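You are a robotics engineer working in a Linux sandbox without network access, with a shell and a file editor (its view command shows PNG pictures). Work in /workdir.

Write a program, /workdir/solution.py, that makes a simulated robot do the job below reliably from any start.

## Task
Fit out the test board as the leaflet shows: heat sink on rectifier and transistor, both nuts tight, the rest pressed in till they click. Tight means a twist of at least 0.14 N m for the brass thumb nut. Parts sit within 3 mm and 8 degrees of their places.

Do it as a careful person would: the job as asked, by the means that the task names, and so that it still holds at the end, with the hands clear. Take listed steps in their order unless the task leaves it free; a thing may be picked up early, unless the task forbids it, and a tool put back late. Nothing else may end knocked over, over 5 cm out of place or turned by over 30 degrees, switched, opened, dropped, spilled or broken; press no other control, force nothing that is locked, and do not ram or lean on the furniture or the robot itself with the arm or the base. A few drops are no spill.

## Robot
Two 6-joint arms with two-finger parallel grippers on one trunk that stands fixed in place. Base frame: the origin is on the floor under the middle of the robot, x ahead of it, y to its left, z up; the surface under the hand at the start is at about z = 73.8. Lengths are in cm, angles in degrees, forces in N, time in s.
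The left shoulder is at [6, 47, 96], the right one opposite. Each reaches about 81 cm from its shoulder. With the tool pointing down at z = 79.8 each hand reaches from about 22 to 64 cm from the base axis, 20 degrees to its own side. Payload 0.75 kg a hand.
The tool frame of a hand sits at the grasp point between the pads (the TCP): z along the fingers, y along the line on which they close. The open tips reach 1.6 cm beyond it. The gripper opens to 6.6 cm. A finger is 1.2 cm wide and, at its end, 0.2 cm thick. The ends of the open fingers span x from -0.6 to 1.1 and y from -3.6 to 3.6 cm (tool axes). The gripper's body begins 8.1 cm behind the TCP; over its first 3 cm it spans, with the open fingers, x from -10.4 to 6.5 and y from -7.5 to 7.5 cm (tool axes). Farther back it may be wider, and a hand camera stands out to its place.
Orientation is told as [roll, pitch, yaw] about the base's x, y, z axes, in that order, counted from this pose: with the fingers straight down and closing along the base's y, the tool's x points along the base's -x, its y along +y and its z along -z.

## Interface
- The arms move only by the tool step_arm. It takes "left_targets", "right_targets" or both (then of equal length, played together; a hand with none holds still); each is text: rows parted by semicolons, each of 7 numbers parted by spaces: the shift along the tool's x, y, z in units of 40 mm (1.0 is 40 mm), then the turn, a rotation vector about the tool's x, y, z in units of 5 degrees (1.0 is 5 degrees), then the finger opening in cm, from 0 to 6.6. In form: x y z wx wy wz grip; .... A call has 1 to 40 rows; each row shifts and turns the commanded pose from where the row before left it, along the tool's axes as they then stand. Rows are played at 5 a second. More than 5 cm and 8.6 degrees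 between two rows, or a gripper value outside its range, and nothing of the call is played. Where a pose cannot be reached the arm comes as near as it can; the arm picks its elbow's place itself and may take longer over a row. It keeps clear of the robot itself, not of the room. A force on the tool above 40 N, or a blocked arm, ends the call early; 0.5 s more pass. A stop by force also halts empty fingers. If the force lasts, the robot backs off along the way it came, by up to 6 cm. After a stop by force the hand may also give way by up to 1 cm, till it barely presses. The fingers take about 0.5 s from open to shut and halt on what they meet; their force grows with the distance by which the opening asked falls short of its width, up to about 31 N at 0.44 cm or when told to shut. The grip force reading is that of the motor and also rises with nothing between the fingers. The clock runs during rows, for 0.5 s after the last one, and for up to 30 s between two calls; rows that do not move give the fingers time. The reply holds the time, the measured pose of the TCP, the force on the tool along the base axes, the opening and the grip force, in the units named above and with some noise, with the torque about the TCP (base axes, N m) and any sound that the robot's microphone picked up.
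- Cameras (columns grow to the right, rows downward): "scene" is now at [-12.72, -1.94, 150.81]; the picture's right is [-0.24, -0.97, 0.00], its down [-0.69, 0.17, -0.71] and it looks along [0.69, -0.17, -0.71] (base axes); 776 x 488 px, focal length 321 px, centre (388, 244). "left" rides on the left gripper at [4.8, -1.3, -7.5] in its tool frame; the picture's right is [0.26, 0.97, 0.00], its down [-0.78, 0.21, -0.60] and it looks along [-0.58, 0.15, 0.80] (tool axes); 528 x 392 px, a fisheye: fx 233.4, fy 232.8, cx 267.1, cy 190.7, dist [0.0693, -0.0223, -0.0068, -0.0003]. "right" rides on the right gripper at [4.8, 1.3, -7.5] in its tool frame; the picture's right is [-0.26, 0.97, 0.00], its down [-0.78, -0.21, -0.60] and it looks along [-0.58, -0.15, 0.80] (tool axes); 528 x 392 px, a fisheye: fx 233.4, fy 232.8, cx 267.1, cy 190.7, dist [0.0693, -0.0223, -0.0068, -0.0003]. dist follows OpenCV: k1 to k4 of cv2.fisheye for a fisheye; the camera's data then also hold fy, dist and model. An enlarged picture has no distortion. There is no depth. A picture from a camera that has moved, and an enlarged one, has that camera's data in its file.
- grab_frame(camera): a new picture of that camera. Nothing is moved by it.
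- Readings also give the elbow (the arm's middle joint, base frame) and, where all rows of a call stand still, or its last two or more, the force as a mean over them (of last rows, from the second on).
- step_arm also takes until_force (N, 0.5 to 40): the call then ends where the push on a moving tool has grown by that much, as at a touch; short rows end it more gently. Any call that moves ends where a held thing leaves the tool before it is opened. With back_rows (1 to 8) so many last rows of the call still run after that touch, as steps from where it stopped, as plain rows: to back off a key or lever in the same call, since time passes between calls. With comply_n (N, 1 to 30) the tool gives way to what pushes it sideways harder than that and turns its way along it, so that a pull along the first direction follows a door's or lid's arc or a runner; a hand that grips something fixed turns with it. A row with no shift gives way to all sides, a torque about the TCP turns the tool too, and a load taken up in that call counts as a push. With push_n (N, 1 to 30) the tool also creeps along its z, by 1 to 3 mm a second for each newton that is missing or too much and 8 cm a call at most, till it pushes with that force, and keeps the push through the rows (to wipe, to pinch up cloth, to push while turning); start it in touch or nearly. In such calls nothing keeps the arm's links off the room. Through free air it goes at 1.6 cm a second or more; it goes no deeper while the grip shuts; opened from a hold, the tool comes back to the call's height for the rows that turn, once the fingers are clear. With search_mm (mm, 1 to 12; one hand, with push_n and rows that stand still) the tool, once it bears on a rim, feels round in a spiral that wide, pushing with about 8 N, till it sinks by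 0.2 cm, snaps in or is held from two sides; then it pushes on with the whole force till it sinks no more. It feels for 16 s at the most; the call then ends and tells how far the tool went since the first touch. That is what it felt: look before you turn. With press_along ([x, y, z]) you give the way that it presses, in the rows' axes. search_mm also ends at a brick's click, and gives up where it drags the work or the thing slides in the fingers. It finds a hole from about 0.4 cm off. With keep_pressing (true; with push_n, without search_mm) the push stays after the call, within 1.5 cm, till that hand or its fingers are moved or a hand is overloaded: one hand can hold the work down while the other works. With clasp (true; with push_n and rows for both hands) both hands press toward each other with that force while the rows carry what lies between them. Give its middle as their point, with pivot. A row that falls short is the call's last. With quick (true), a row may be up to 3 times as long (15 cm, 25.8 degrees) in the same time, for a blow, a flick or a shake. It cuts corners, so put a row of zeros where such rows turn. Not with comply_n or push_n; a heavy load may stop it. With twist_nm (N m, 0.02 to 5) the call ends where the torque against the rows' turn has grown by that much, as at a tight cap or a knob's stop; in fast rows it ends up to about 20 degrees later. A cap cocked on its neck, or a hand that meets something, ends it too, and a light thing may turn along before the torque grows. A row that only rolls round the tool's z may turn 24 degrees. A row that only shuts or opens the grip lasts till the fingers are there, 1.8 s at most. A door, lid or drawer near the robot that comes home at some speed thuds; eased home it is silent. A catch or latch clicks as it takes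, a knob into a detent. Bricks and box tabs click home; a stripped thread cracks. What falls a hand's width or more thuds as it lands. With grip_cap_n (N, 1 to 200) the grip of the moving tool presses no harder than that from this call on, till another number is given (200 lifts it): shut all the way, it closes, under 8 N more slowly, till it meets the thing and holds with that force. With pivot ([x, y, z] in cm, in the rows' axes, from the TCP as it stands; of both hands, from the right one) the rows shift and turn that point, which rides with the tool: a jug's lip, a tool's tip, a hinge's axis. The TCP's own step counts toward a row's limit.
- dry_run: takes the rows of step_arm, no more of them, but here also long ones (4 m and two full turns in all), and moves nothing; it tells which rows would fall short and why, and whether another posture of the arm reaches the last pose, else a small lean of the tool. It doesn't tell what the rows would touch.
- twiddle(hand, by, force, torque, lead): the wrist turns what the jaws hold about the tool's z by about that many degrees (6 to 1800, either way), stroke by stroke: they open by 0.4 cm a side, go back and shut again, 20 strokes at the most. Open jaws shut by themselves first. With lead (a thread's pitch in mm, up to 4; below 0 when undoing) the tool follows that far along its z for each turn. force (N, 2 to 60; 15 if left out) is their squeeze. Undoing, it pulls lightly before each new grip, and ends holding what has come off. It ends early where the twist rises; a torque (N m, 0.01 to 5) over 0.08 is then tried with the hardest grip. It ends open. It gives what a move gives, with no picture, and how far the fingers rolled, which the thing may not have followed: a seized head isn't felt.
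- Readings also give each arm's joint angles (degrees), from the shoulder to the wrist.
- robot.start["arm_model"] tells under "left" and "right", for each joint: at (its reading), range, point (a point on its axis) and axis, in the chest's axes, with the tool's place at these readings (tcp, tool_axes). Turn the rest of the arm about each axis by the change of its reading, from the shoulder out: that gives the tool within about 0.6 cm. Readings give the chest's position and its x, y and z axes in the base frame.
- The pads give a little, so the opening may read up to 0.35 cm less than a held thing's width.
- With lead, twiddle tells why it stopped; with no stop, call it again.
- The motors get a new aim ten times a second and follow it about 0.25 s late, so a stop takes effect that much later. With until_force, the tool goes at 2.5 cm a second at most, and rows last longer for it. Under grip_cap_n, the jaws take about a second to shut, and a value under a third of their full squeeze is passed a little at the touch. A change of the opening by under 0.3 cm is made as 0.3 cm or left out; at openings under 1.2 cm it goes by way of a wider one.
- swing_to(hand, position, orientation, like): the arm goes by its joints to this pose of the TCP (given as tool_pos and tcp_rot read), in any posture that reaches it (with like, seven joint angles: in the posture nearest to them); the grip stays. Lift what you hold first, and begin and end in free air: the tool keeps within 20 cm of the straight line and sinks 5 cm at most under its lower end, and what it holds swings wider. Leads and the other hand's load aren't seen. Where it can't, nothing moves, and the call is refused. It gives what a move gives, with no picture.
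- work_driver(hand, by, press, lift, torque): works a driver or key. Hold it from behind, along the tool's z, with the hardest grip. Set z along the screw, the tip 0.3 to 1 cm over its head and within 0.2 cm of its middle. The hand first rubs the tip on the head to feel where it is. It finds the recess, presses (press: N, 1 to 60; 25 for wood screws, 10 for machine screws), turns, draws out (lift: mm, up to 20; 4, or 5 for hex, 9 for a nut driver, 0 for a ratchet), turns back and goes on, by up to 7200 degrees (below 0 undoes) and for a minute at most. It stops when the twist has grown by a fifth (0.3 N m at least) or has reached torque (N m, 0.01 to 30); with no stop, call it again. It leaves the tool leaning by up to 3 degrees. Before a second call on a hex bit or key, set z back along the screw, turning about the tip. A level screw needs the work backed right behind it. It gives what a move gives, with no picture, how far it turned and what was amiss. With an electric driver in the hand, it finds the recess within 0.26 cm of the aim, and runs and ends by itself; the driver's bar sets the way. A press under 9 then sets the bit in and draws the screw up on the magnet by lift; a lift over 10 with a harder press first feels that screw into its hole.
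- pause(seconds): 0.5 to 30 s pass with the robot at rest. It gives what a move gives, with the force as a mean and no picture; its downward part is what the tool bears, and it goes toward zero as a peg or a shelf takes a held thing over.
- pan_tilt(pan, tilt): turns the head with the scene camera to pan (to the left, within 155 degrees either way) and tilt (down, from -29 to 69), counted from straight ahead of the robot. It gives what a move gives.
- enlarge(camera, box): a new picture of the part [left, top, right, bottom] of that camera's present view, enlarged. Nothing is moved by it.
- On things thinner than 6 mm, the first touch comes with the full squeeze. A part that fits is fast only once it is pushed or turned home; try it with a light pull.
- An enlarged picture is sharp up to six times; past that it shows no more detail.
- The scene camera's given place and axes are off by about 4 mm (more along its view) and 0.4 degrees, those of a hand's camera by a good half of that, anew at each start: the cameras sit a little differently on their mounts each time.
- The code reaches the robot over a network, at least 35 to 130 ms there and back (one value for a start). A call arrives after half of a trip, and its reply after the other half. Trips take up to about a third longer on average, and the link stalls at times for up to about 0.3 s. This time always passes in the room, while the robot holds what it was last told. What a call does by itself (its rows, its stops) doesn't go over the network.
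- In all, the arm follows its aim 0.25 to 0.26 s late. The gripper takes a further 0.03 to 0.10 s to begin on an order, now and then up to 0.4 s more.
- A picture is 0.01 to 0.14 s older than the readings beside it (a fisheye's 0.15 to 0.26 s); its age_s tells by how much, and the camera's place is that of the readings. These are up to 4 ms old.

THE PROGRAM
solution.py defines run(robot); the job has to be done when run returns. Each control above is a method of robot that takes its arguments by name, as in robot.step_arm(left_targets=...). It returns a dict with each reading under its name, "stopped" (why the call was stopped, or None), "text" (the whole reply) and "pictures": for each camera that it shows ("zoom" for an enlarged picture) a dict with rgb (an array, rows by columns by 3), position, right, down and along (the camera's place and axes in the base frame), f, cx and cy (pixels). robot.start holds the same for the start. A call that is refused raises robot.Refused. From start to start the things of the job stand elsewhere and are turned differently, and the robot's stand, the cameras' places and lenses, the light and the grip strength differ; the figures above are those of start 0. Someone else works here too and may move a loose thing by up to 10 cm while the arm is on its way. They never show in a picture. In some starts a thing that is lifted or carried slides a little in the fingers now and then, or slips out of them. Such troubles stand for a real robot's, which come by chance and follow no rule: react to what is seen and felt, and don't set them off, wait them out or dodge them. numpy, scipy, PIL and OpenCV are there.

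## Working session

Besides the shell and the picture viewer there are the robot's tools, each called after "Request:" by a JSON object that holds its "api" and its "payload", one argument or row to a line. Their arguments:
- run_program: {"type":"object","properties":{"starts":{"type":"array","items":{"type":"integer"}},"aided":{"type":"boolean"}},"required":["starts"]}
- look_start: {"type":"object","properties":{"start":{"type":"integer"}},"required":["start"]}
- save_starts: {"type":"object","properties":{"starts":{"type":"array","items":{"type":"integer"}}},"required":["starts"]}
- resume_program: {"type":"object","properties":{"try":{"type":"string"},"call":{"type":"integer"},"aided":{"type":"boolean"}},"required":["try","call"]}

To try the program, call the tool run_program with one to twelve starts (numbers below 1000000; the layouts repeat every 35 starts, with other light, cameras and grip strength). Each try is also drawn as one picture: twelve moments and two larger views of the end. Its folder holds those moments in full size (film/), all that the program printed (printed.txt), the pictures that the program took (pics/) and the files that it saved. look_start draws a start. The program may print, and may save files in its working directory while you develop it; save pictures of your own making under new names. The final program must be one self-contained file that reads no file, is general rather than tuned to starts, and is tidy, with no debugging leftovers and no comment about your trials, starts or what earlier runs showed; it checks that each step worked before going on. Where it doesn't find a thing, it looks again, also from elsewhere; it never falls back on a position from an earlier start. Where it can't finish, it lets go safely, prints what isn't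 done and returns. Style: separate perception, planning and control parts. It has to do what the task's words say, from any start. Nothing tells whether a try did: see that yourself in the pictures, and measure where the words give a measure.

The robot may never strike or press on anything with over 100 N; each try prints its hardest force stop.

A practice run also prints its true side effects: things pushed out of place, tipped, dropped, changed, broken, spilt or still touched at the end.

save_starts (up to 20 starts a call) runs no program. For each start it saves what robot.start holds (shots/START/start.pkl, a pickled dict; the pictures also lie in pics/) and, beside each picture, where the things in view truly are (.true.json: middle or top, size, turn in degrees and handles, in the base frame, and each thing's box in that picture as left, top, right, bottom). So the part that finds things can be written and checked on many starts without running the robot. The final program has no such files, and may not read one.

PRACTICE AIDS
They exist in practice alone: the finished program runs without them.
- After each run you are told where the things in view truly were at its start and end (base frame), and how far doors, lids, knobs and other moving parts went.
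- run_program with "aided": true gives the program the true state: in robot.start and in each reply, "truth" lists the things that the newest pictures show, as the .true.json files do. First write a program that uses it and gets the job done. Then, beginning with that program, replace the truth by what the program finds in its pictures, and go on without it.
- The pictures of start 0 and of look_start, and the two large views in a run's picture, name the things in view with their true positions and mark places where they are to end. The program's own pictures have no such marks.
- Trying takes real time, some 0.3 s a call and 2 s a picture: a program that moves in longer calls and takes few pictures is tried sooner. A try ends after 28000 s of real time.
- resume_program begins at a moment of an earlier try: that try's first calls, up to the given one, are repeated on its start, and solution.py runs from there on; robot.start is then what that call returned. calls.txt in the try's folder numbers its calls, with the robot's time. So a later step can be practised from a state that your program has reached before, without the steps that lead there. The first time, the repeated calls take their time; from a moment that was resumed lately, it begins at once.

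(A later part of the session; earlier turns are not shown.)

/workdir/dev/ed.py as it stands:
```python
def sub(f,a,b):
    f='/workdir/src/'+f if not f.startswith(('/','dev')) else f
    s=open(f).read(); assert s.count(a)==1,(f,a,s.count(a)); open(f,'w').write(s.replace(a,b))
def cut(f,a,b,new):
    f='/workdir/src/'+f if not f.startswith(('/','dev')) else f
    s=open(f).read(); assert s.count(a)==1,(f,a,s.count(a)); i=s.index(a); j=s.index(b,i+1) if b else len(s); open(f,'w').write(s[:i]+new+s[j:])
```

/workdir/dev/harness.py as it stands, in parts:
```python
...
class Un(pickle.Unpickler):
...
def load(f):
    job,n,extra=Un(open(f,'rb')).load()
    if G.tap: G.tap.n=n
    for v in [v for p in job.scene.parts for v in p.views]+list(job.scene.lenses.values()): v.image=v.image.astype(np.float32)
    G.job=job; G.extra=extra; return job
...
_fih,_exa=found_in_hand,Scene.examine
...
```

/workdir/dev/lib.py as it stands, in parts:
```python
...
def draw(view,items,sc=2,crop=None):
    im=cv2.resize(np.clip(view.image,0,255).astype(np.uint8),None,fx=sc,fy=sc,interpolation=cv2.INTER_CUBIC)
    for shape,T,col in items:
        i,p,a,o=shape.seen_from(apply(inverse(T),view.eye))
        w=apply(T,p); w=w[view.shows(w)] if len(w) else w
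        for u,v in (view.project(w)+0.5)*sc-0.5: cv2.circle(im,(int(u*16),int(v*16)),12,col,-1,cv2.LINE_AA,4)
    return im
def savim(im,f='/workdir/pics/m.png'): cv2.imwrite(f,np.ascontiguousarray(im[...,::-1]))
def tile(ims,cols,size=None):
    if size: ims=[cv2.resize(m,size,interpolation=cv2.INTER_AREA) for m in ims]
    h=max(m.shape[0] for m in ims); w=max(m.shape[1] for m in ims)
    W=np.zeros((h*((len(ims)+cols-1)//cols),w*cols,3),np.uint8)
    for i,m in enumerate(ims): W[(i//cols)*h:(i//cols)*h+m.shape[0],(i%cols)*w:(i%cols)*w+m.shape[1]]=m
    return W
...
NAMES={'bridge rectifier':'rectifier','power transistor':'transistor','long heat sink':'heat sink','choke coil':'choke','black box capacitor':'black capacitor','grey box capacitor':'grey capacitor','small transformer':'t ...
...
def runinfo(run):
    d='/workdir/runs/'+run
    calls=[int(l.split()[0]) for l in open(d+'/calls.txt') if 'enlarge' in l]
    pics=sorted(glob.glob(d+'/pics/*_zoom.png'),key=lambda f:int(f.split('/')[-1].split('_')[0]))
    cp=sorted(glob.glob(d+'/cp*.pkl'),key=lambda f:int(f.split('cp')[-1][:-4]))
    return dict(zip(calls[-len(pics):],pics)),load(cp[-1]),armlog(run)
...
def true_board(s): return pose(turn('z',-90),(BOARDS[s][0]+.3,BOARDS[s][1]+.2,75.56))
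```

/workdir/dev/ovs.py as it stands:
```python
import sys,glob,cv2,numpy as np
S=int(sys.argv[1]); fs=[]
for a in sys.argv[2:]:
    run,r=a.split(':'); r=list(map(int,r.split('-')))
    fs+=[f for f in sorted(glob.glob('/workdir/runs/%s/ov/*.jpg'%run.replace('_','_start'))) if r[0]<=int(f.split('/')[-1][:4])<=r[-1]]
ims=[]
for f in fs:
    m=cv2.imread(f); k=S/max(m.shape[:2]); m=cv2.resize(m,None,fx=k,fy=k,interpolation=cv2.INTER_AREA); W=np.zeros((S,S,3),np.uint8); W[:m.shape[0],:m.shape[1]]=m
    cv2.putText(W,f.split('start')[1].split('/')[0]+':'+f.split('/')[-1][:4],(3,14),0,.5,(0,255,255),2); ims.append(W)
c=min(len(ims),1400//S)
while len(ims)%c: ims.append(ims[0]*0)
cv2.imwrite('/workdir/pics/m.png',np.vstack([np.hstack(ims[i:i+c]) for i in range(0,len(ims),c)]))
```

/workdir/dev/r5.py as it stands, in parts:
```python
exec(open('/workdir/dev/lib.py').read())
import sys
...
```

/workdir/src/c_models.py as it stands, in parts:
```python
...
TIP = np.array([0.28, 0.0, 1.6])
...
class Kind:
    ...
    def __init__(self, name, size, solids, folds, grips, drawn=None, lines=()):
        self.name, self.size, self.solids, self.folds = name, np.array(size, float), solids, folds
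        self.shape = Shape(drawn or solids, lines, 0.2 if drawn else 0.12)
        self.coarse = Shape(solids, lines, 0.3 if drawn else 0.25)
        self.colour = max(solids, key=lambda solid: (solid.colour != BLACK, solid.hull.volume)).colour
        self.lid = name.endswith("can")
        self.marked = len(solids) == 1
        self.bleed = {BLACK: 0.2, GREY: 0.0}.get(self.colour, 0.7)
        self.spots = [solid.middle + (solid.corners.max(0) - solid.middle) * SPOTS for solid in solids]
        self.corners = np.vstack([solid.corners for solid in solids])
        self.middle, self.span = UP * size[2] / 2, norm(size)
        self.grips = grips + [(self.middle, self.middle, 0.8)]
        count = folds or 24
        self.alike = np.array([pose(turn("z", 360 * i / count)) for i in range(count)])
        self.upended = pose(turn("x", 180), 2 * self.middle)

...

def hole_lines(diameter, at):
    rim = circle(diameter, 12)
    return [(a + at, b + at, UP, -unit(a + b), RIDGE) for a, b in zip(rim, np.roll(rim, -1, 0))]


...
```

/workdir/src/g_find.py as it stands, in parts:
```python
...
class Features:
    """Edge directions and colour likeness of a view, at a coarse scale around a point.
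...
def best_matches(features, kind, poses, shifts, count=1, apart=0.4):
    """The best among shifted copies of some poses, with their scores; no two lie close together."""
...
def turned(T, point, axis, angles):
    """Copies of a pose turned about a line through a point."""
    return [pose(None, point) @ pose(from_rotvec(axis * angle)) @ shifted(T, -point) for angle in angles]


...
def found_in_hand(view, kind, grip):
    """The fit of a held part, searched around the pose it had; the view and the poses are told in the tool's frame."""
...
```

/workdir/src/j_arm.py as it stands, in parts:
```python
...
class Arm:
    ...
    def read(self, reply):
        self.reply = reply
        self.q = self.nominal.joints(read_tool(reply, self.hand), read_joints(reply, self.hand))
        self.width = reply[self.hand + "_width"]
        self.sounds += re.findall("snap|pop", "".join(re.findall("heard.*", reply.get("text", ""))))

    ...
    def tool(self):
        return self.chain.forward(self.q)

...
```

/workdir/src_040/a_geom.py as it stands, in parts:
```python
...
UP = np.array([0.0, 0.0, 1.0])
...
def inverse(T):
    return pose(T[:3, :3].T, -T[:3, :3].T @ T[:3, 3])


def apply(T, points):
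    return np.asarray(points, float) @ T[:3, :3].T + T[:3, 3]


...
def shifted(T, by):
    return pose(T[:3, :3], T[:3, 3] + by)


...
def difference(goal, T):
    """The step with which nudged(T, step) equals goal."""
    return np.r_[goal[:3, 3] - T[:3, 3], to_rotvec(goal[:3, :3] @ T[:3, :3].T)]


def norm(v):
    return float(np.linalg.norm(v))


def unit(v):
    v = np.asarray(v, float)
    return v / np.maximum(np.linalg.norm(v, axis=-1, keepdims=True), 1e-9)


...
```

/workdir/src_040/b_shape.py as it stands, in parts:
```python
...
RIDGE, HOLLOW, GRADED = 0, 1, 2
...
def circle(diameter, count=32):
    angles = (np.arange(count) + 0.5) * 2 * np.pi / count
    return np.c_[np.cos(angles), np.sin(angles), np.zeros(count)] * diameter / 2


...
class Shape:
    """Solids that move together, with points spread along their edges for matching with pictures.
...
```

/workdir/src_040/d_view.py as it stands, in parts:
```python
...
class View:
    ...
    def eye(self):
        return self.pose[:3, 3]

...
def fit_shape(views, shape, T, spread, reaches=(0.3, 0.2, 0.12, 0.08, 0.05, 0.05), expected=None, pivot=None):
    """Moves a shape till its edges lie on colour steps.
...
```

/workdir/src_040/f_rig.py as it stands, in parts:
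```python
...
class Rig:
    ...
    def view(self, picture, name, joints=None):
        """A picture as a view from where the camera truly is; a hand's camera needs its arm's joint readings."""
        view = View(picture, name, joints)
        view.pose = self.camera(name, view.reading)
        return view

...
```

```bash
cd /workdir; cat > dev/w1.py <<'EOF'
exec(open('/workdir/dev/lib.py').read())
import sys
for run in sys.argv[1:]:
  B=runinfo(run)[1].rig.board; s=int(run.split('start')[1])%35; off=true_board(s)[:3,3]-B[:3,3]
  for f in sorted(glob.glob(f'/workdir/runs/{run}/dump/hand*.pkl')):
    (view,kind,grip,tool),now=Un(open(f,'rb')).load()
    l=[x for x in now if NAMES.get(x['name'])==kind.name]
    if not l: continue
    c=apply(tool@grip,kind.middle); x=min(l,key=lambda x:norm(np.subtract(x['centre'],c)))
    d=np.array(x['centre'])-off-c
    if norm(d)>0.25 or min(x['tilt'],abs(x['tilt']-90))>3: print(run,f[-8:-4],kind.name,'base',d,'tool',d@tool[:3,:3],'tilt',x['tilt'],'down in tool',-tool[2,:3])
EOF
python3 dev/w1.py 041_start1 041_start5; sed -n 1,140p src/g_find.py
```

```text
041_start1 0092 rectifier base [ 0.11 -0.07  0.36] tool [ 0.31  0.07 -0.21] tilt 2 down in tool [-0.64 -0.00  0.77]
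041_start1 0094 rectifier base [-0.10 -0.05  0.22] tool [ 0.03  0.05 -0.24] tilt 6 down in tool [-0.53 -0.00  0.85]
041_start1 0592 choke base [-0.24 -0.07  0.26] tool [ 0.01  0.07 -0.35] tilt 2 down in tool [-0.70 -0.01  0.71]
041_start1 0594 choke base [-0.28 -0.18  0.19] tool [-0.06  0.17 -0.33] tilt 1 down in tool [-0.70 -0.00  0.71]
041_start1 0605 choke base [-0.25 -0.19  0.29] tool [ 0.02  0.19 -0.39] tilt 1 down in tool [-0.70 -0.00  0.72]
041_start1 0634 transformer base [-0.13 -0.11  0.27] tool [-0.05  0.11 -0.30] tilt 0 down in tool [-0.26 -0.00  0.97]
041_start1 0636 transformer base [-0.10 -0.11  0.21] tool [-0.04  0.11 -0.23] tilt 1 down in tool [-0.26 -0.00  0.96]
041_start1 0699 black capacitor base [-0.56  0.03  0.28] tool [-0.29 -0.03 -0.55] tilt 10 down in tool [-0.58 -0.00  0.81]
041_start1 0832 black capacitor base [-0.14 -0.23  0.19] tool [-0.23 -0.14 -0.19] tilt 90 down in tool [-0.00  0.00  1.00]
041_start1 0914 blue can base [-0.40 -0.06  0.33] tool [-0.03  0.15 -0.50] tilt 0 down in tool [-0.70 -0.00  0.71]
041_start1 0916 blue can base [-0.35 -0.13  0.90] tool [ 0.47  0.22 -0.82] tilt 4 down in tool [-0.75 -0.00  0.66]
041_start5 0475 choke base [-0.22 -0.06  0.18] tool [-0.01 -0.06 -0.29] tilt 1 down in tool [0.82 0.01 0.57]
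041_start5 0765 control card base [-0.01 -0.16  0.07] tool [ 0.05  0.01 -0.17] tilt 95 down in tool [ 0.76 -0.00  0.65]

# =============================================================================================
# Perception: finding parts
# =============================================================================================

def ramp(value, low, high):
    return np.clip((value - low) / (high - low), 0, 1)


class Features:
    """Edge directions and colour likeness of a view, at a coarse scale around a point.

    lenience is the share of a match's score that doesn't depend on colour, which glare can spoil.
    """

    PIXELS_PER_CM, PAD = 16, 150

    def __init__(self, view, point, lenience=0.15):
        self.view, self.lenience = view, lenience
        self.zoom = min(1.0, self.PIXELS_PER_CM * norm(point - view.eye) / view.focal[0])
        image = cv2.resize(view.image, None, fx=self.zoom, fy=self.zoom, interpolation=cv2.INTER_AREA)
        tones = np.log(image + 25.0)
        gx, gy = (cv2.Sobel(tones, cv2.CV_32F, dx, 1 - dx, scale=1 / 8) for dx in (1, 0))
        xx, yy, xy = (cv2.GaussianBlur(product.sum(2), (0, 0), 1.0) for product in (gx * gx, gy * gy, gx * gy))
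        self.stride = image.shape[1] + 2 * self.PAD
        edges = (xx - yy + 2j * xy) / (xx + yy + 0.02 ** 2)
        self.edges, self.busy = self.padded(edges), self.padded(cv2.blur(np.abs(edges) ** 2, (71, 71)))
        self.hue, saturation, self.value = cv2.split(cv2.cvtColor(image, cv2.COLOR_RGB2HSV))
        self.saturation = saturation * self.value / (self.value + 15)
        self.likenesses = {}

    def padded(self, image):
        return np.pad(image, self.PAD).ravel()

    def likeness(self, colour):
        """How well each pixel could be of that colour, in whatever light."""
        if colour not in self.likenesses:
            hue, saturation, value = cv2.cvtColor(np.float32([[colour]]), cv2.COLOR_RGB2HSV)[0, 0]
            if saturation > 0.2:
                like = np.exp(-0.5 * (wrapped(self.hue - hue) / 13) ** 2) * ramp(self.saturation / saturation, 0.3, 0.7)
            else:
                like = ramp(self.value, 150, 95) if value < 100 else ramp(self.value, 45, 90)
                like = like * ramp(self.saturation, 0.35, 0.2)
            self.likenesses[colour] = self.padded(like.astype(np.float32))
        return self.likenesses[colour]

    def places(self, points):
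        """Where points lie in the padded maps."""
        pixels = np.clip(self.view.project(points), 0, self.view.size - 1)
        return np.rint((pixels + 0.5) * self.zoom - 0.5 + self.PAD).astype(int) @ (1, self.stride)

    def match(self, kind, T, centres):
        """How well a part turned like T, with its middle at each of the centres, explains the picture."""
        view, centre = self.view, apply(T, kind.middle)
        eye, origin = apply(inverse(T), view.eye), view.project(centre)
        bases = self.places(centres)

        def gathered(image, points):
            offsets = np.rint((view.project(points) - origin) * self.zoom).clip(2 - self.PAD, self.PAD - 2)
            return image[(offsets.astype(int) @ (1, self.stride))[:, None] + bases]

        index, points, across, outline = kind.coarse.seen_from(eye)
        points = apply(T, points)
        free = view.unblocked(points)
        if free.sum() < 8:
            return np.zeros(len(centres))
        index, points, across, outline = index[free], points[free], across[free], outline[free]
        along = (view.project(points + 0.01 * kind.coarse.tangents[index] @ T[:3, :3].T) - view.project(points))
        along = along @ (1, -1j)
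        weights = kind.coarse.lengths[index] * np.abs(along) * np.where(outline, 1.0, 0.5)
        phases = -along ** 2 / np.maximum(np.abs(along), 1e-9) ** 2
        edges = ((weights * phases / weights.sum()).astype(np.complex64) @ gathered(self.edges, points)).real
        inside, count = 0.0, 1e-6
        for colour, spots in kind.coloured_spots(eye):
            spots = apply(T, spots)
            likes = gathered(self.likeness(colour), spots[view.unblocked(spots)])
            inside, count = inside + likes.sum(0), count + len(likes)
        ring = (points + 0.25 * across @ T[:3, :3].T)[outline][::2]
        outside = gathered(self.likeness(kind.colour), ring).sum(0) / max(len(ring), 1)
        colouring = self.lenience + (1 - self.lenience) * inside / count
        return np.maximum(edges, 0) * colouring * (1 - kind.bleed * outside)


def grid(reach, step, axes=np.eye(3)[:2]):
    """Shifts within a square around nothing, along two axes."""
    steps = np.arange(-round(reach / step), round(reach / step) + 1) * step
    return np.array(list(itertools.product(steps, repeat=2))) @ axes


def best_matches(features, kind, poses, shifts, count=1, apart=0.4):
    """The best among shifted copies of some poses, with their scores; no two lie close together."""
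    centres = apply(poses[0], kind.middle) + shifts
    scores = np.array([features.match(kind, T, apply(T, kind.middle) + shifts) for T in poses])
    best, found = scores.max(0), []
    while len(found) < count and best.max() > 0:
        i = best.argmax()
        found.append((shifted(poses[scores[:, i].argmax()], shifts[i]), best[i]))
        best[np.linalg.norm(centres - centres[i], axis=1) < apart] = 0
    return found


def turned(T, point, axis, angles):
    """Copies of a pose turned about a line through a point."""
    return [pose(None, point) @ pose(from_rotvec(axis * angle)) @ shifted(T, -point) for angle in angles]


def marking(features, kind, T, normal):
    """Evidence that a face of a part bears print or a lid: from -1 (plain) over 0 (not seen well) to 1."""
    view, axis = features.view, int(np.abs(normal).argmax())
    spans = kind.size * ((0.75, 0.55, 0.6) if kind.folds else (0.45, 0.45, 0.45))
    steps = [np.arange(-span / 2, span / 2, 0.04) for span in np.delete(spans, axis)]
    plane = np.stack(np.meshgrid(*steps), -1) @ np.delete(np.eye(3), axis, 0)
    points = apply(T, plane + kind.middle + normal * kind.size / 2)
    ray = view.eye - points.mean((0, 1))
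    facing = unit(ray) @ T[:3, :3] @ normal
    if facing < 0.15 or view.shows(points[::3, ::3].reshape(-1, 3)).mean() < 0.9:
        return 0.0
    sharpness = ramp(facing * view.focal[0] / norm(ray), 4, 14) * ramp(facing, 0.15, 0.4)
    if kind.lid:
        rings = [circle(kind.size[0] * share, 48) + kind.middle + normal * kind.size / 2 for share in (0.3, 0.5, 0.86, 0.92)]
        tones = np.log(sample(view.image, view.project(apply(T, rings))) + 8.0)
        weakest, strongest = tones[..., np.argmin(kind.colour)], tones[..., np.argmax(kind.colour)]
        paleness = np.median(2 * weakest[:2] - strongest[:2]) - np.median(weakest[2:].min(0))
        return float(sharpness * np.clip((paleness - 0.2) / 0.3, -1, 1))
    tones = cv2.GaussianBlur(np.log(sample(view.image, view.project(points)) + 25.0), (0, 0), 0.8)
    texture = np.sqrt(((tones - cv2.GaussianBlur(tones, (0, 0), 4.0)) ** 2).mean())
    return float(sharpness * np.clip((texture - 0.027) / 0.012, -1, 1))


class Sighting:
    """A part fitted to a picture, turned so that the end with the mark is its top.

    sureness tells how clearly the picture shows which end that is.
    """

    def __init__(self, features, kind, fit):
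        self.kind, self.pose, self.support = kind, fit.pose, fit.support
        self.centre = apply(fit.pose, kind.middle)
        self.merit = features.match(kind, fit.pose, self.centre[None])[0] * fit.support
        self.sureness = 0.0 if kind.marked else 9.0
```

```bash
cd /workdir; cat > dev/w2.py <<'EOF'
exec(open('/workdir/dev/lib.py').read())
import sys
ims=[]
for a in sys.argv[1:]:
    run,n=a.split(':'); run=run.replace('_','_start')
    (view,kind,grip,tool),now=Un(open(f'/workdir/runs/{run}/dump/hand{int(n):04d}.pkl','rb')).load(); view.image=view.image.astype(np.float32)
    fit=fit_shape([view], kind.shape, grip, (0.1, 0.06, 0.1, 0.4, 0.7, 0.8), (0.2, 0.12, 0.08, 0.05, 0.05), pivot=TIP)
    print(a,kind.name,difference(fit.pose,grip),fit.support,fit.length)
    ims.append(draw(view,[(kind.shape,grip,(255,0,255)),(kind.shape,fit.pose,(0,255,0))],1))
savim(tile(ims,3,(460,460)))
EOF
python3 dev/w2.py 041_1:697 041_1:914 041_1:592 041_5:475 041_1:634 041_1:92; python3 dev/ovs.py 460 041_1:686-690 041_1:906-908 041_1:585-589; cp pics/m.png pics/m2.png;  python3 dev/w2.py 041_1:697 041_1:914 041_1:592 041_5:475 041_1:634 041_1:92 >/dev/null
```

```text
041_1:697 black capacitor [-0.02 -0.01 -0.01  0.01  0.14 -0.06] 0.6282736702712836 12.159463646709375
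041_1:914 blue can [-0.01 -0.01 -0.02  0.00 -0.01  0.02] 0.6946026642601556 5.709180542033246
041_1:592 choke [-0.00 -0.00  0.02  0.00  0.41  0.03] 0.7956877648264701 16.295315834402224
041_5:475 choke [ 0.06  0.02 -0.05 -0.02 -0.03  0.34] 0.9653464409052588 17.86035365688592
041_1:634 transformer [ 0.03 -0.00  0.04 -0.03 -0.36  0.36] 0.9141463352697202 14.990675868416508
041_1:92 rectifier [-0.02 -0.02 -0.04  0.03 -0.01 -0.05] 0.5311200556362712 7.16917163189573
```

View /workdir/pics/m.png

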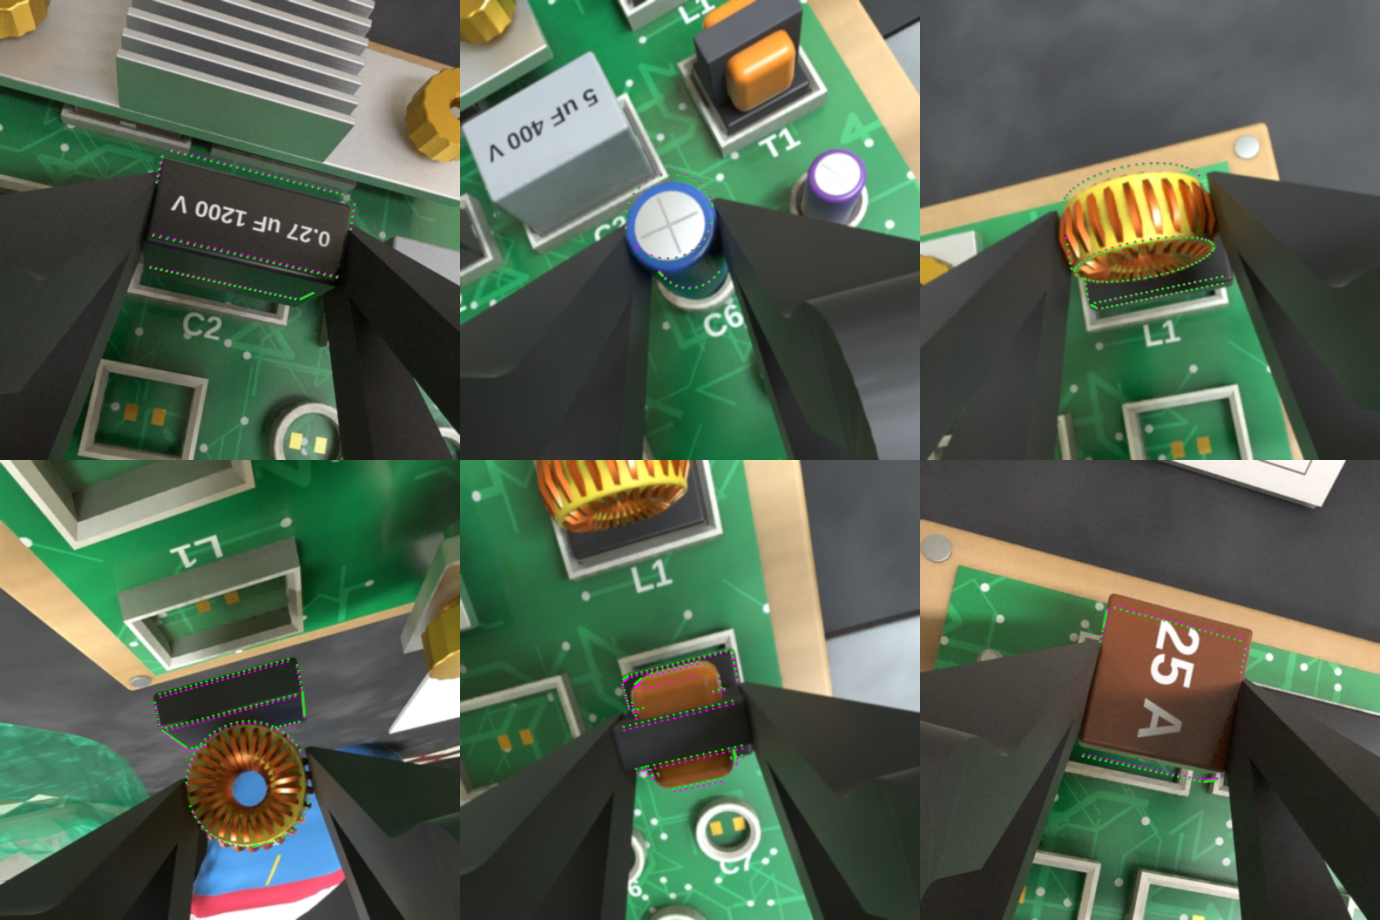

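View /workdir/pics/m2.png

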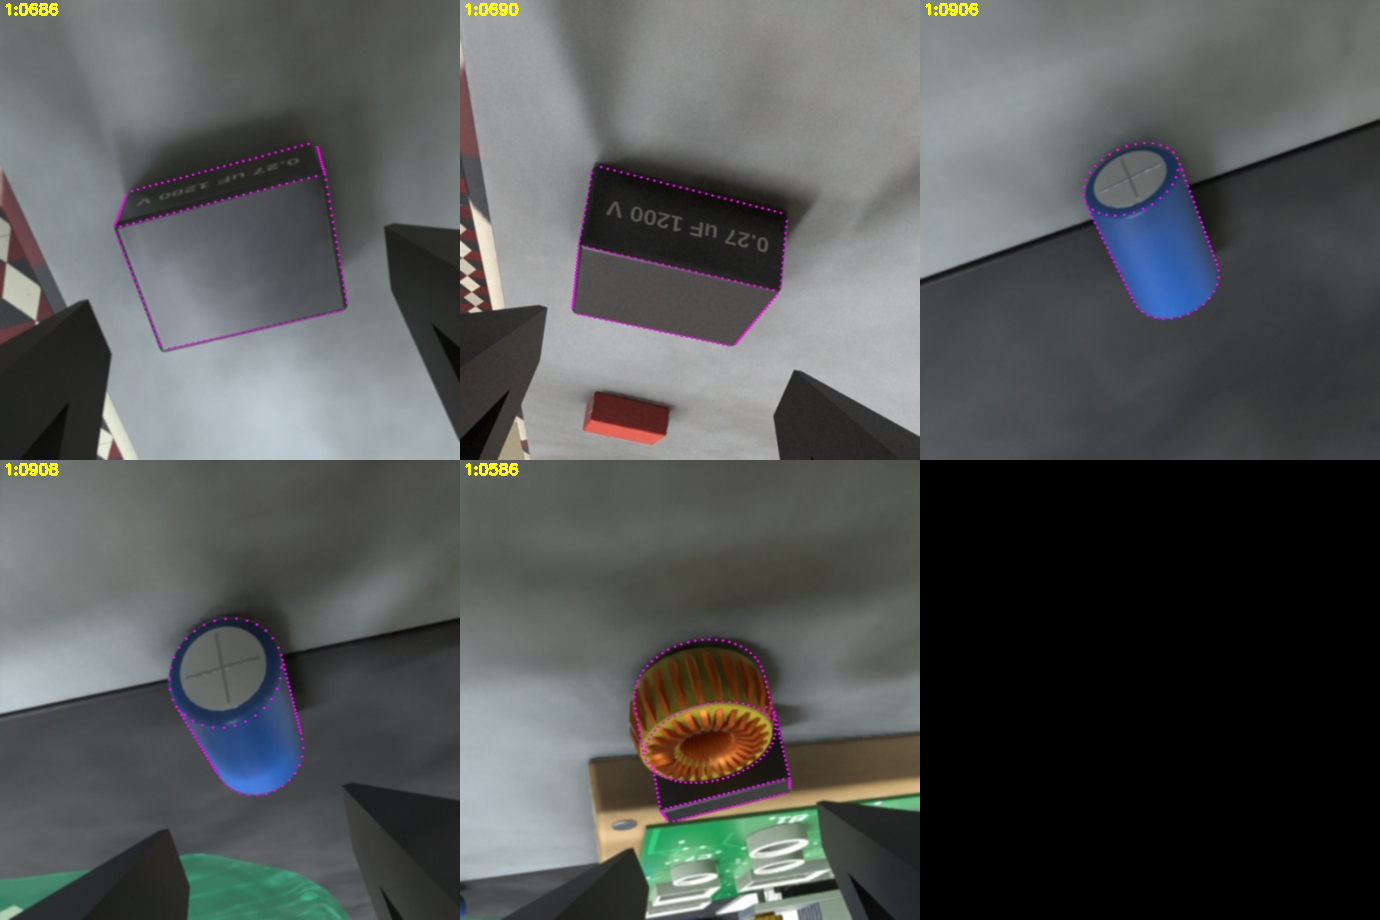

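```bash
cd /workdir; cat src/b_shape.py; sed -n 140,222p src/g_find.py
```

```text
# =============================================================================================
# Models: convex solids and shapes made of them
# =============================================================================================

RIDGE, HOLLOW, GRADED = 0, 1, 2


class Solid:
    """A convex body, given by its corners. Edges between nearly level faces count as smooth."""

    def __init__(self, corners, colour=None, radius=0.0):
        self.corners = np.asarray(corners, float)
        self.colour, self.radius = colour, radius
        self.hull = ConvexHull(self.corners)
        _, first = np.unique(np.round(self.hull.equations, 4) + 0.0, axis=0, return_index=True)
        self.planes = self.hull.equations[np.sort(first)]
        self.middle = self.corners.mean(0)
        self.reach = float(np.linalg.norm(self.corners - self.middle, axis=1).max())

    def edges(self):
        """Ends and face normals of each edge."""
        hull, found = self.hull, []
        for i, neighbours in enumerate(hull.neighbors):
            for k, j in enumerate(neighbours):
                n1, n2 = hull.equations[i, :3], hull.equations[j, :3]
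                if j > i and n1 @ n2 < 0.9999:
                    a, b = self.corners[np.delete(hull.simplices[i], k)]
                    found.append((a, b, n1, n2))
        return found

    def depth(self, points):
        """Distance of points outside the solid (a lower bound); negative inside."""
        return (points @ self.planes[:, :3].T + self.planes[:, 3]).max(-1)

    def hides(self, points, eye, shrink=0.01):
        """Which points the solid hides from the eye."""
        rays = eye - points
        along = np.clip(((self.middle - points) * rays).sum(1) / (rays * rays).sum(1), 0, 1)
        near = np.flatnonzero(np.linalg.norm(points + rays * along[:, None] - self.middle, axis=1) < self.reach)
        hidden = np.zeros(len(points), bool)
        if len(near):
            out = points[near] @ self.planes[:, :3].T + self.planes[:, 3] + shrink
            rate = rays[near] @ self.planes[:, :3].T
            cross = -out / np.where(np.abs(rate) < 1e-9, 1e-9, rate)
            enter = np.where(rate <= -1e-9, cross, 0.0).max(1)
            leave = np.where(rate > -1e-9, cross, 1.0).min(1)
            hidden[near] = np.maximum(enter, 0.0) < np.minimum(leave, 1.0)
        return hidden


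def block(size, at=(0, 0, 0), colour=None, radius=0.0):
    signs = np.array(list(itertools.product((-0.5, 0.5), repeat=3)))
    return Solid(signs * size + at, colour, radius)


def circle(diameter, count=32):
    angles = (np.arange(count) + 0.5) * 2 * np.pi / count
    return np.c_[np.cos(angles), np.sin(angles), np.zeros(count)] * diameter / 2


def drum(diameter, height, at=(0, 0, 0), colour=None, axis="z", radius=0.0):
    ring = circle(diameter)
    corners = np.vstack([ring - UP * height / 2, ring + UP * height / 2])
    return Solid((corners if axis == "z" else corners[:, [0, 2, 1]]) + at, colour, radius)


class Shape:
    """Solids that move together, with points spread along their edges for matching with pictures.

    Further lines may be given, each by its ends, its two face normals and its kind: RIDGE or
    HOLLOW, plus GRADED if its first face is always the redder or lighter side in a picture.
    """

    def __init__(self, solids, lines=(), spacing=0.12):
        self.solids = list(solids)
        edges = [(*edge, RIDGE, solid.radius) for solid in self.solids for edge in solid.edges()]
        columns = []
        for a, b, n1, n2, kind, radius in edges + [(*line, 0.0) for line in lines]:
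            a, b = np.asarray(a, float), np.asarray(b, float)
            length, tangent = norm(b - a), unit(b - a)
            trim = min(radius, length / 4) if length > 0.5 else 0.0
            count = max(1, round((length - 2 * trim) / spacing))
            smooth = np.dot(n1, n2) > 0.95
            radius = 0.0 if smooth else radius
            inset = radius * (np.add(n1, n2)) / (1 + np.dot(n1, n2))
            for share in (np.arange(count) + 0.5) / count:
                columns.append(np.r_[a + tangent * (trim + share * (length - 2 * trim)) - inset, tangent, n1, n2,
                                     radius, smooth, kind, length / count])
        table = np.array(columns)
        for solid in self.solids:
            table = table[solid.depth(table[:, :3]) > -0.012 - 1.01 * table[:, 12]]
        self.points, self.tangents, self.first, self.second = (table[:, i:i + 3] for i in (0, 3, 6, 9))
        self.radii, self.lengths = table[:, 12], table[:, 15]
        kinds = table[:, 14].astype(int)
        self.smooth, self.hollow, self.graded = table[:, 13] > 0, kinds & HOLLOW > 0, kinds & GRADED > 0

    def seen_from(self, eye):
        """Index, place, outward direction and outline flag of the edge points that an eye sees."""
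        rays = unit(eye - self.points)
        one, two = (self.first * rays).sum(1), (self.second * rays).sum(1)
        outline = ((one > 0) != (two > 0)) & ~self.hollow
        crease = (np.minimum(one, two) > 0.12) & ~self.smooth
        index = np.flatnonzero(outline | crease)
        outline = outline[index]
        middle = unit(self.first[index] + self.second[index])
        across = unit(np.cross(self.tangents[index], rays[index]))
        away = np.where(outline[:, None] & ~self.graded[index, None], middle, self.second[index] - self.first[index])
        away[self.hollow[index]] *= -1
        across *= np.where((across * away).sum(1) < 0, -1.0, 1.0)[:, None]
        points = self.points[index] + np.where(outline[:, None], across, middle) * self.radii[index, None]
        keep = np.ones(len(index), bool)
        for solid in self.solids if len(self.solids) > 1 else ():
            keep[keep] = ~solid.hides(points[keep], eye, 0.015 + 0.6 * solid.radius)
        return index[keep], points[keep], across[keep], outline[keep]

        self.sureness = 0.0 if kind.marked else 9.0
        if kind.marked and self.merit > 0.1:
            self.sureness = marking(features, kind, fit.pose, UP) - marking(features, kind, fit.pose, -UP)
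            if self.sureness < 0:
                self.pose, self.sureness = fit.pose @ kind.upended, -self.sureness
            if kind.folds:
                sides = max(marking(features, kind, fit.pose, np.array([0.0, k, 0.0])) for k in (-1, 1))
                self.merit *= 1 - 0.4 * max(sides, 0.0)
            self.merit *= 1 - 0.4 * min(self.sureness, 1.0) * (self.pose[2, 2] < -0.7)


def refined(features, kind, T, reach=0.4, rise=0.12):
    """The sighting of a part that lies near T, in about the same way."""
    poses = turned(T, apply(T, kind.middle), UP, (0, -4, 4, -8, 8))
    starts = [start for start, _ in best_matches(features, kind, poses, grid(reach, 0.08), 2, 0.25)] or [T]
    fits = [fit_shape([features.view], kind.shape, start, (1, 1, rise, 3, 3, 8), (0.25, 0.18, 0.12, 0.08, 0.05),
                      pivot=apply(start, kind.middle)) for start in starts]
    return max((Sighting(features, kind, fit) for fit in fits), key=lambda sighting: sighting.merit)


def candidates(features, kind, spots, height, anyhow):
    """Rough poses, with their scores, at which a part may rest on a level top near some spots."""
    centres = np.c_[spots, np.full(len(spots), height + kind.size.min() / 2)]
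    likeness = features.likeness(kind.colour)
    keep = np.max([likeness[features.places(centres + by)] for by in grid(0.5, 0.5)[::2]], 0) > 0.5
    keep &= features.busy[features.places(centres)] > 0.05
    if not keep.any():
        return []
    anchor = centres[keep].mean(0)
    poses = [shifted(T, np.r_[anchor[:2], height]) for T, common in WAYS_TO_LIE[kind] if common or anyhow]
    return best_matches(features, kind, poses, centres[keep] - anchor, 3, 1.5)


def search_area(pictures, kind, low, high, allowed, height, anyhow, count=6):
    """The best sightings of a kind of part in the features of some pictures, at allowed spots between two corners."""
    found = []
    for window in itertools.product(*(np.array_split(np.arange(a, b, 0.22), math.ceil((b - a) / 10))
                                      for a, b in zip(low, high))):
        spots = np.stack(np.meshgrid(*window), -1).reshape(-1, 2)
        spots = spots[allowed(spots)]
        above = np.c_[spots, np.full(len(spots), height + 1.0)]
        features = max(pictures, key=lambda f: sum(f.view.shows(above[::23], border).sum() for border in (5, 25, 50)))
        spots = spots[features.view.shows(above, 8)]
        if len(spots):
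            found += [(score, T, features) for T, score in candidates(features, kind, spots, height, anyhow)]
    sightings, tried = [], []
    for score, T, features in sorted(found, key=lambda entry: -entry[0]):
        centre = apply(T, kind.middle)
        if score > 0.15 and len(tried) < count and all(norm(centre - other) > 1.2 for other in tried):
            tried.append(centre)
            sightings.append(refined(features, kind, T))
    return sightings


def other_ways(features, kind, centre, height):
    """Sightings of a part near a point for each way in which it may lie: flat or, if none fits well, leaning."""
    ways = {}
    for way, _ in WAYS_TO_LIE[kind]:
        ways.setdefault(tuple(np.round(way[2, :3], 2)), []).append(shifted(way, np.r_[centre[:2], height]))
    flat = [refined(features, kind, start, 0.2) for poses in ways.values()
            for start, _ in best_matches(features, kind, poses, grid(1.6, 0.16))]
    flat, leaning = sorted(flat, key=lambda sighting: -sighting.merit), []
    for sighting in flat[:3] if flat and flat[0].support < 0.88 else ():
        poses = [T for heading in range(0, 180, 30) for T in
                 turned(sighting.pose, sighting.centre, turn("z", heading)[0], (-16, -8, 8, 16))]
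        poses = [shifted(T, UP * (height - apply(T, kind.corners)[:, 2].min())) for T in poses]
        leaning += [refined(features, kind, start, 0.2, 0.3)
                    for start, _ in best_matches(features, kind, poses, grid(0.8, 0.08), 2, 0.2)]
    for sighting in flat + leaning:
        sighting.merit *= 0.9 if sighting in flat else 0.82
    return flat + leaning


def backing(views, sighting):
    """How well earlier views bear out a sighting."""
    fits = [fit_shape([view], sighting.kind.shape, sighting.pose, (0.2, 0.2, 0.2, 1.5, 1.5, 2), pivot=sighting.centre)
            for view in views]
    return sum(fit.support for fit in fits) / max(len(fits), 1)


def found_in_hand(view, kind, grip):
    """The fit of a held part, searched around the pose it had; the view and the poses are told in the tool's frame."""
    best = fit_shape([view], kind.shape, grip, (0.1, 0.06, 0.1, 0.4, 0.7, 0.8), (0.2, 0.12, 0.08, 0.05, 0.05), pivot=TIP)
```

```bash
cd /workdir; cat > /tmp/p2.py <<'EOF'
exec(open('/workdir/dev/ed.py').read())
f='c_models.py'
sub(f,'''        self.lid = name.endswith("can")
''','''        self.lid = name.endswith("can")
        self.with_lid = Shape(solids, hole_lines(0.79 * size[0], UP * size[2], 24)) if self.lid else self.shape
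''')
sub(f,'''def hole_lines(diameter, at):
    rim = circle(diameter, 12)
    return [(a + at, b + at, UP, -unit(a + b), RIDGE) for a, b in zip(rim, np.roll(rim, -1, 0))]
''','''def ring_lines(diameter, at):
    """A circle that shows on a level face."""
    ring = circle(diameter, 16)
    return [(a + at, b + at, UP, UP, PRINTED) for a, b in zip(ring, np.roll(ring, -1, 0))]


def hole_lines(diameter, at):
    rim = circle(diameter, 12)
    return [(a + at, b + at, UP, -unit(a + b), RIDGE) for a, b in zip(rim, np.roll(rim, -1, 0))]
''')
sub(f,"hole_lines(0.79 * size[0], UP * size[2], 24)","ring_lines(0.8 * size[0], UP * size[2])")
sub(f,'''    return [(a + at, b + at, UP, UP, PRINTED) for a, b in zip(ring, np.roll(ring, -1, 0))]''','''    return [(a + at, b + at, unit(UP - 0.17 * unit(a + b)), unit(UP + 0.17 * unit(a + b)), RIDGE)
            for a, b in zip(ring, np.roll(ring, -1, 0))]''')
cut('g_find.py','def found_in_hand',None,'''def found_in_hand(view, kind, grip):
    """The fit of a held part, searched around the pose it had; the view and the poses are told in the tool's frame."""
    def fitted(start, slide, pitch):
        return fit_shape([view], kind.with_lid, start, (slide, 0.06, slide, 0.4, pitch, 0.8),
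                         (0.2, 0.12, 0.08, 0.05, 0.05), pivot=TIP)

    def merit(fit):
        change = np.r_[apply(fit.pose @ inverse(grip), TIP) - TIP, difference(fit.pose, grip)[4] / 16]
        return fit.length * (fit.support - 0.6) - (0.2 + fit.length / 25) * math.log1p((change @ change) / 0.25 ** 2)

    fits = [fitted(grip, 0.1, 0.7)]
    if fits[0].support > 0.93:
        return fits[0]
    centre = apply(grip, kind.middle)
    features, across = Features(view, centre, 1.0), unit(np.cross(np.eye(3)[1], centre - view.eye))
    for start in turned(grip, TIP, np.eye(3)[1], (0, -5, 5, -11, 11, -18, 18, -26, 26, -36, 36)):
        for start, _ in best_matches(features, kind, [start], np.arange(-0.9, 0.91, 0.03)[:, None] * across, 2, 0.15):
            fits.append(fitted(start, 0.15, 2.0))
    return max(fits, key=merit)
''')
EOF
python3 /tmp/p2.py; cat > dev/w3.py <<'EOF'
exec(open('/workdir/dev/lib.py').read())
import sys
rng=np.random.default_rng(0); res={}; t0=time.time(); cnt=0
fs=[f for r in sys.argv[2:] for f in sorted(glob.glob(f'/workdir/runs/{r}/dump/hand*.pkl'))][::int(sys.argv[1])]
for f in fs:
    (view,kind,grip,tool),now=Un(open(f,'rb')).load(); view.image=view.image.astype(np.float32)
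    ref=_fih(view,kind,grip); ch=difference(ref.pose,grip)
    if norm(ch[:3])>.2 or abs(ch[4])>2 or ref.support<.85: print(f.split('/')[-3],f[-8:-4],kind.name,ch,'%.2f %.1f'%(ref.support,ref.length))
    if kind.name=='heat sink': continue
    for k in range(2):
        a=rng.uniform(0,6.3); r=rng.uniform(.15,.5); p=rng.normal(0,5)
        g=shifted(turned(ref.pose,TIP,np.eye(3)[1],[p])[0],r*np.array([np.cos(a),0,np.sin(a)]))
        fit=_fih(view,kind,g); cnt+=1; d=difference(fit.pose,ref.pose); ray=unit(apply(grip,kind.middle)-view.eye)
        e=(norm(np.cross(d[:3],ray)),d[:3]@ray,d[4]); res.setdefault(kind.name,[]).append(e)
        if e[0]>.2 or abs(e[1])>.45 or abs(e[2])>5: print('   BAD',f.split('/')[-3],f[-8:-4],kind.name,'slide %.2f %.1f'%(r,p),np.array(e),'%.2f %.1f / ref %.2f %.1f'%(fit.support,fit.length,ref.support,ref.length))
for k,v in res.items(): print(k,len(v),np.sqrt((np.array(v)**2).mean(0)))
print((time.time()-t0)/cnt)
EOF
export OMP_NUM_THREADS=1; python3 dev/w3.py 1 041_start1 > /tmp/w3a.txt 2>&1 & python3 dev/w3.py 1 041_start5 > /tmp/w3b.txt 2>&1; wait; cat /tmp/w3a.txt /tmp/w3b.txt
```

```text
041_start1 0092 rectifier [ 0.20 -0.02  0.13  0.05  0.85 -0.10] 0.95 8.9
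041_start1 0592 choke [ 0.01 -0.01  0.05 -0.00  3.55  0.05] 0.89 16.2
   BAD 041_start1 0636 transformer slide 0.47 8.4 [ 0.38 -0.58  8.40] 0.83 20.1 / ref 0.93 15.0
   BAD 041_start1 0697 black capacitor slide 0.16 -2.9 [ 0.24 -0.21 -6.38] 0.94 12.1 / ref 0.95 11.7
041_start1 0699 black capacitor [ -0.54   0.04  -0.50  -0.02 -11.30  -0.15] 0.98 11.7
041_start1 0832 black capacitor [-0.15  0.01 -0.14  0.02  0.31  0.02] 0.98 11.9
041_start1 0848 black capacitor [-0.08 -0.01  0.18  0.05  0.97 -0.23] 0.97 12.2
041_start1 0914 blue can [-0.13  0.00 -0.29 -0.05 -1.68 -0.19] 0.98 9.5
041_start1 0916 blue can [ 0.01 -0.02  0.00  0.02  0.15  0.10] 0.76 8.5
   BAD 041_start1 0916 blue can slide 0.49 -0.8 [ 0.20 -0.50  3.90] 0.91 9.9 / ref 0.76 8.5
   BAD 041_start1 0916 blue can slide 0.45 -9.7 [ 0.11 -0.64  1.72] 0.95 9.4 / ref 0.76 8.5
transistor 4 [0.01 0.12 1.32]
rectifier 6 [0.03 0.07 2.72]
nut 10 [0.04 0.15 2.20]
choke 6 [0.07 0.21 2.53]
transformer 4 [0.21 0.41 4.47]
grey capacitor 4 [0.06 0.14 1.09]
black capacitor 18 [0.07 0.13 2.21]
purple can 4 [0.03 0.23 1.20]
blue can 4 [0.11 0.41 2.13]
0.4653991142908732
   BAD 041_start5 0059 rectifier slide 0.24 3.2 [ 0.15 -0.23  9.16] 0.97 10.4 / ref 0.99 7.2
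   BAD 041_start5 0081 transistor slide 0.16 -6.2 [ 0.05 -0.14 -6.23] 0.97 7.4 / ref 0.99 7.4
   BAD 041_start5 0518 transformer slide 0.48 3.2 [0.19 0.16 5.98] 0.94 19.6 / ref 0.95 19.1
   BAD 041_start5 0572 black capacitor slide 0.44 -6.7 [ 0.38 -0.74 -8.77] 0.91 12.4 / ref 0.97 12.4
   BAD 041_start5 0716 yellow capacitor slide 0.46 4.6 [ 0.08 -0.07  9.54] 0.99 6.8 / ref 0.99 6.9
041_start5 0781 control card [-0.21 -0.02  0.03  0.09  0.12 -0.80] 0.92 19.3
041_start5 0797 control card [-0.03 -0.01 -0.08  0.04  0.60 -0.11] 0.84 30.0
041_start5 0799 control card [-0.03 -0.01 -0.08  0.03  0.57 -0.11] 0.83 30.0
   BAD 041_start5 0844 fuse carrier slide 0.29 11.6 [0.07 0.42 8.90] 0.87 8.7 / ref 0.98 6.1
rectifier 4 [0.08 0.15 4.89]
transistor 4 [0.03 0.10 3.48]
nut 8 [0.03 0.09 2.05]
choke 4 [0.03 0.07 2.26]
transformer 4 [0.10 0.15 3.24]
grey capacitor 4 [0.02 0.10 1.03]
black capacitor 10 [0.14 0.29 3.15]
purple can 4 [0.03 0.17 1.79]
blue can 8 [0.05 0.11 1.63]
relay 4 [0.04 0.19 1.63]
yellow capacitor 4 [0.07 0.21 5.33]
buzzer 4 [0.02 0.13 1.51]
control card 8 [0.01 0.03 0.56]
fuse carrier 6 [0.06 0.24 4.12]
0.39277686570820053
```

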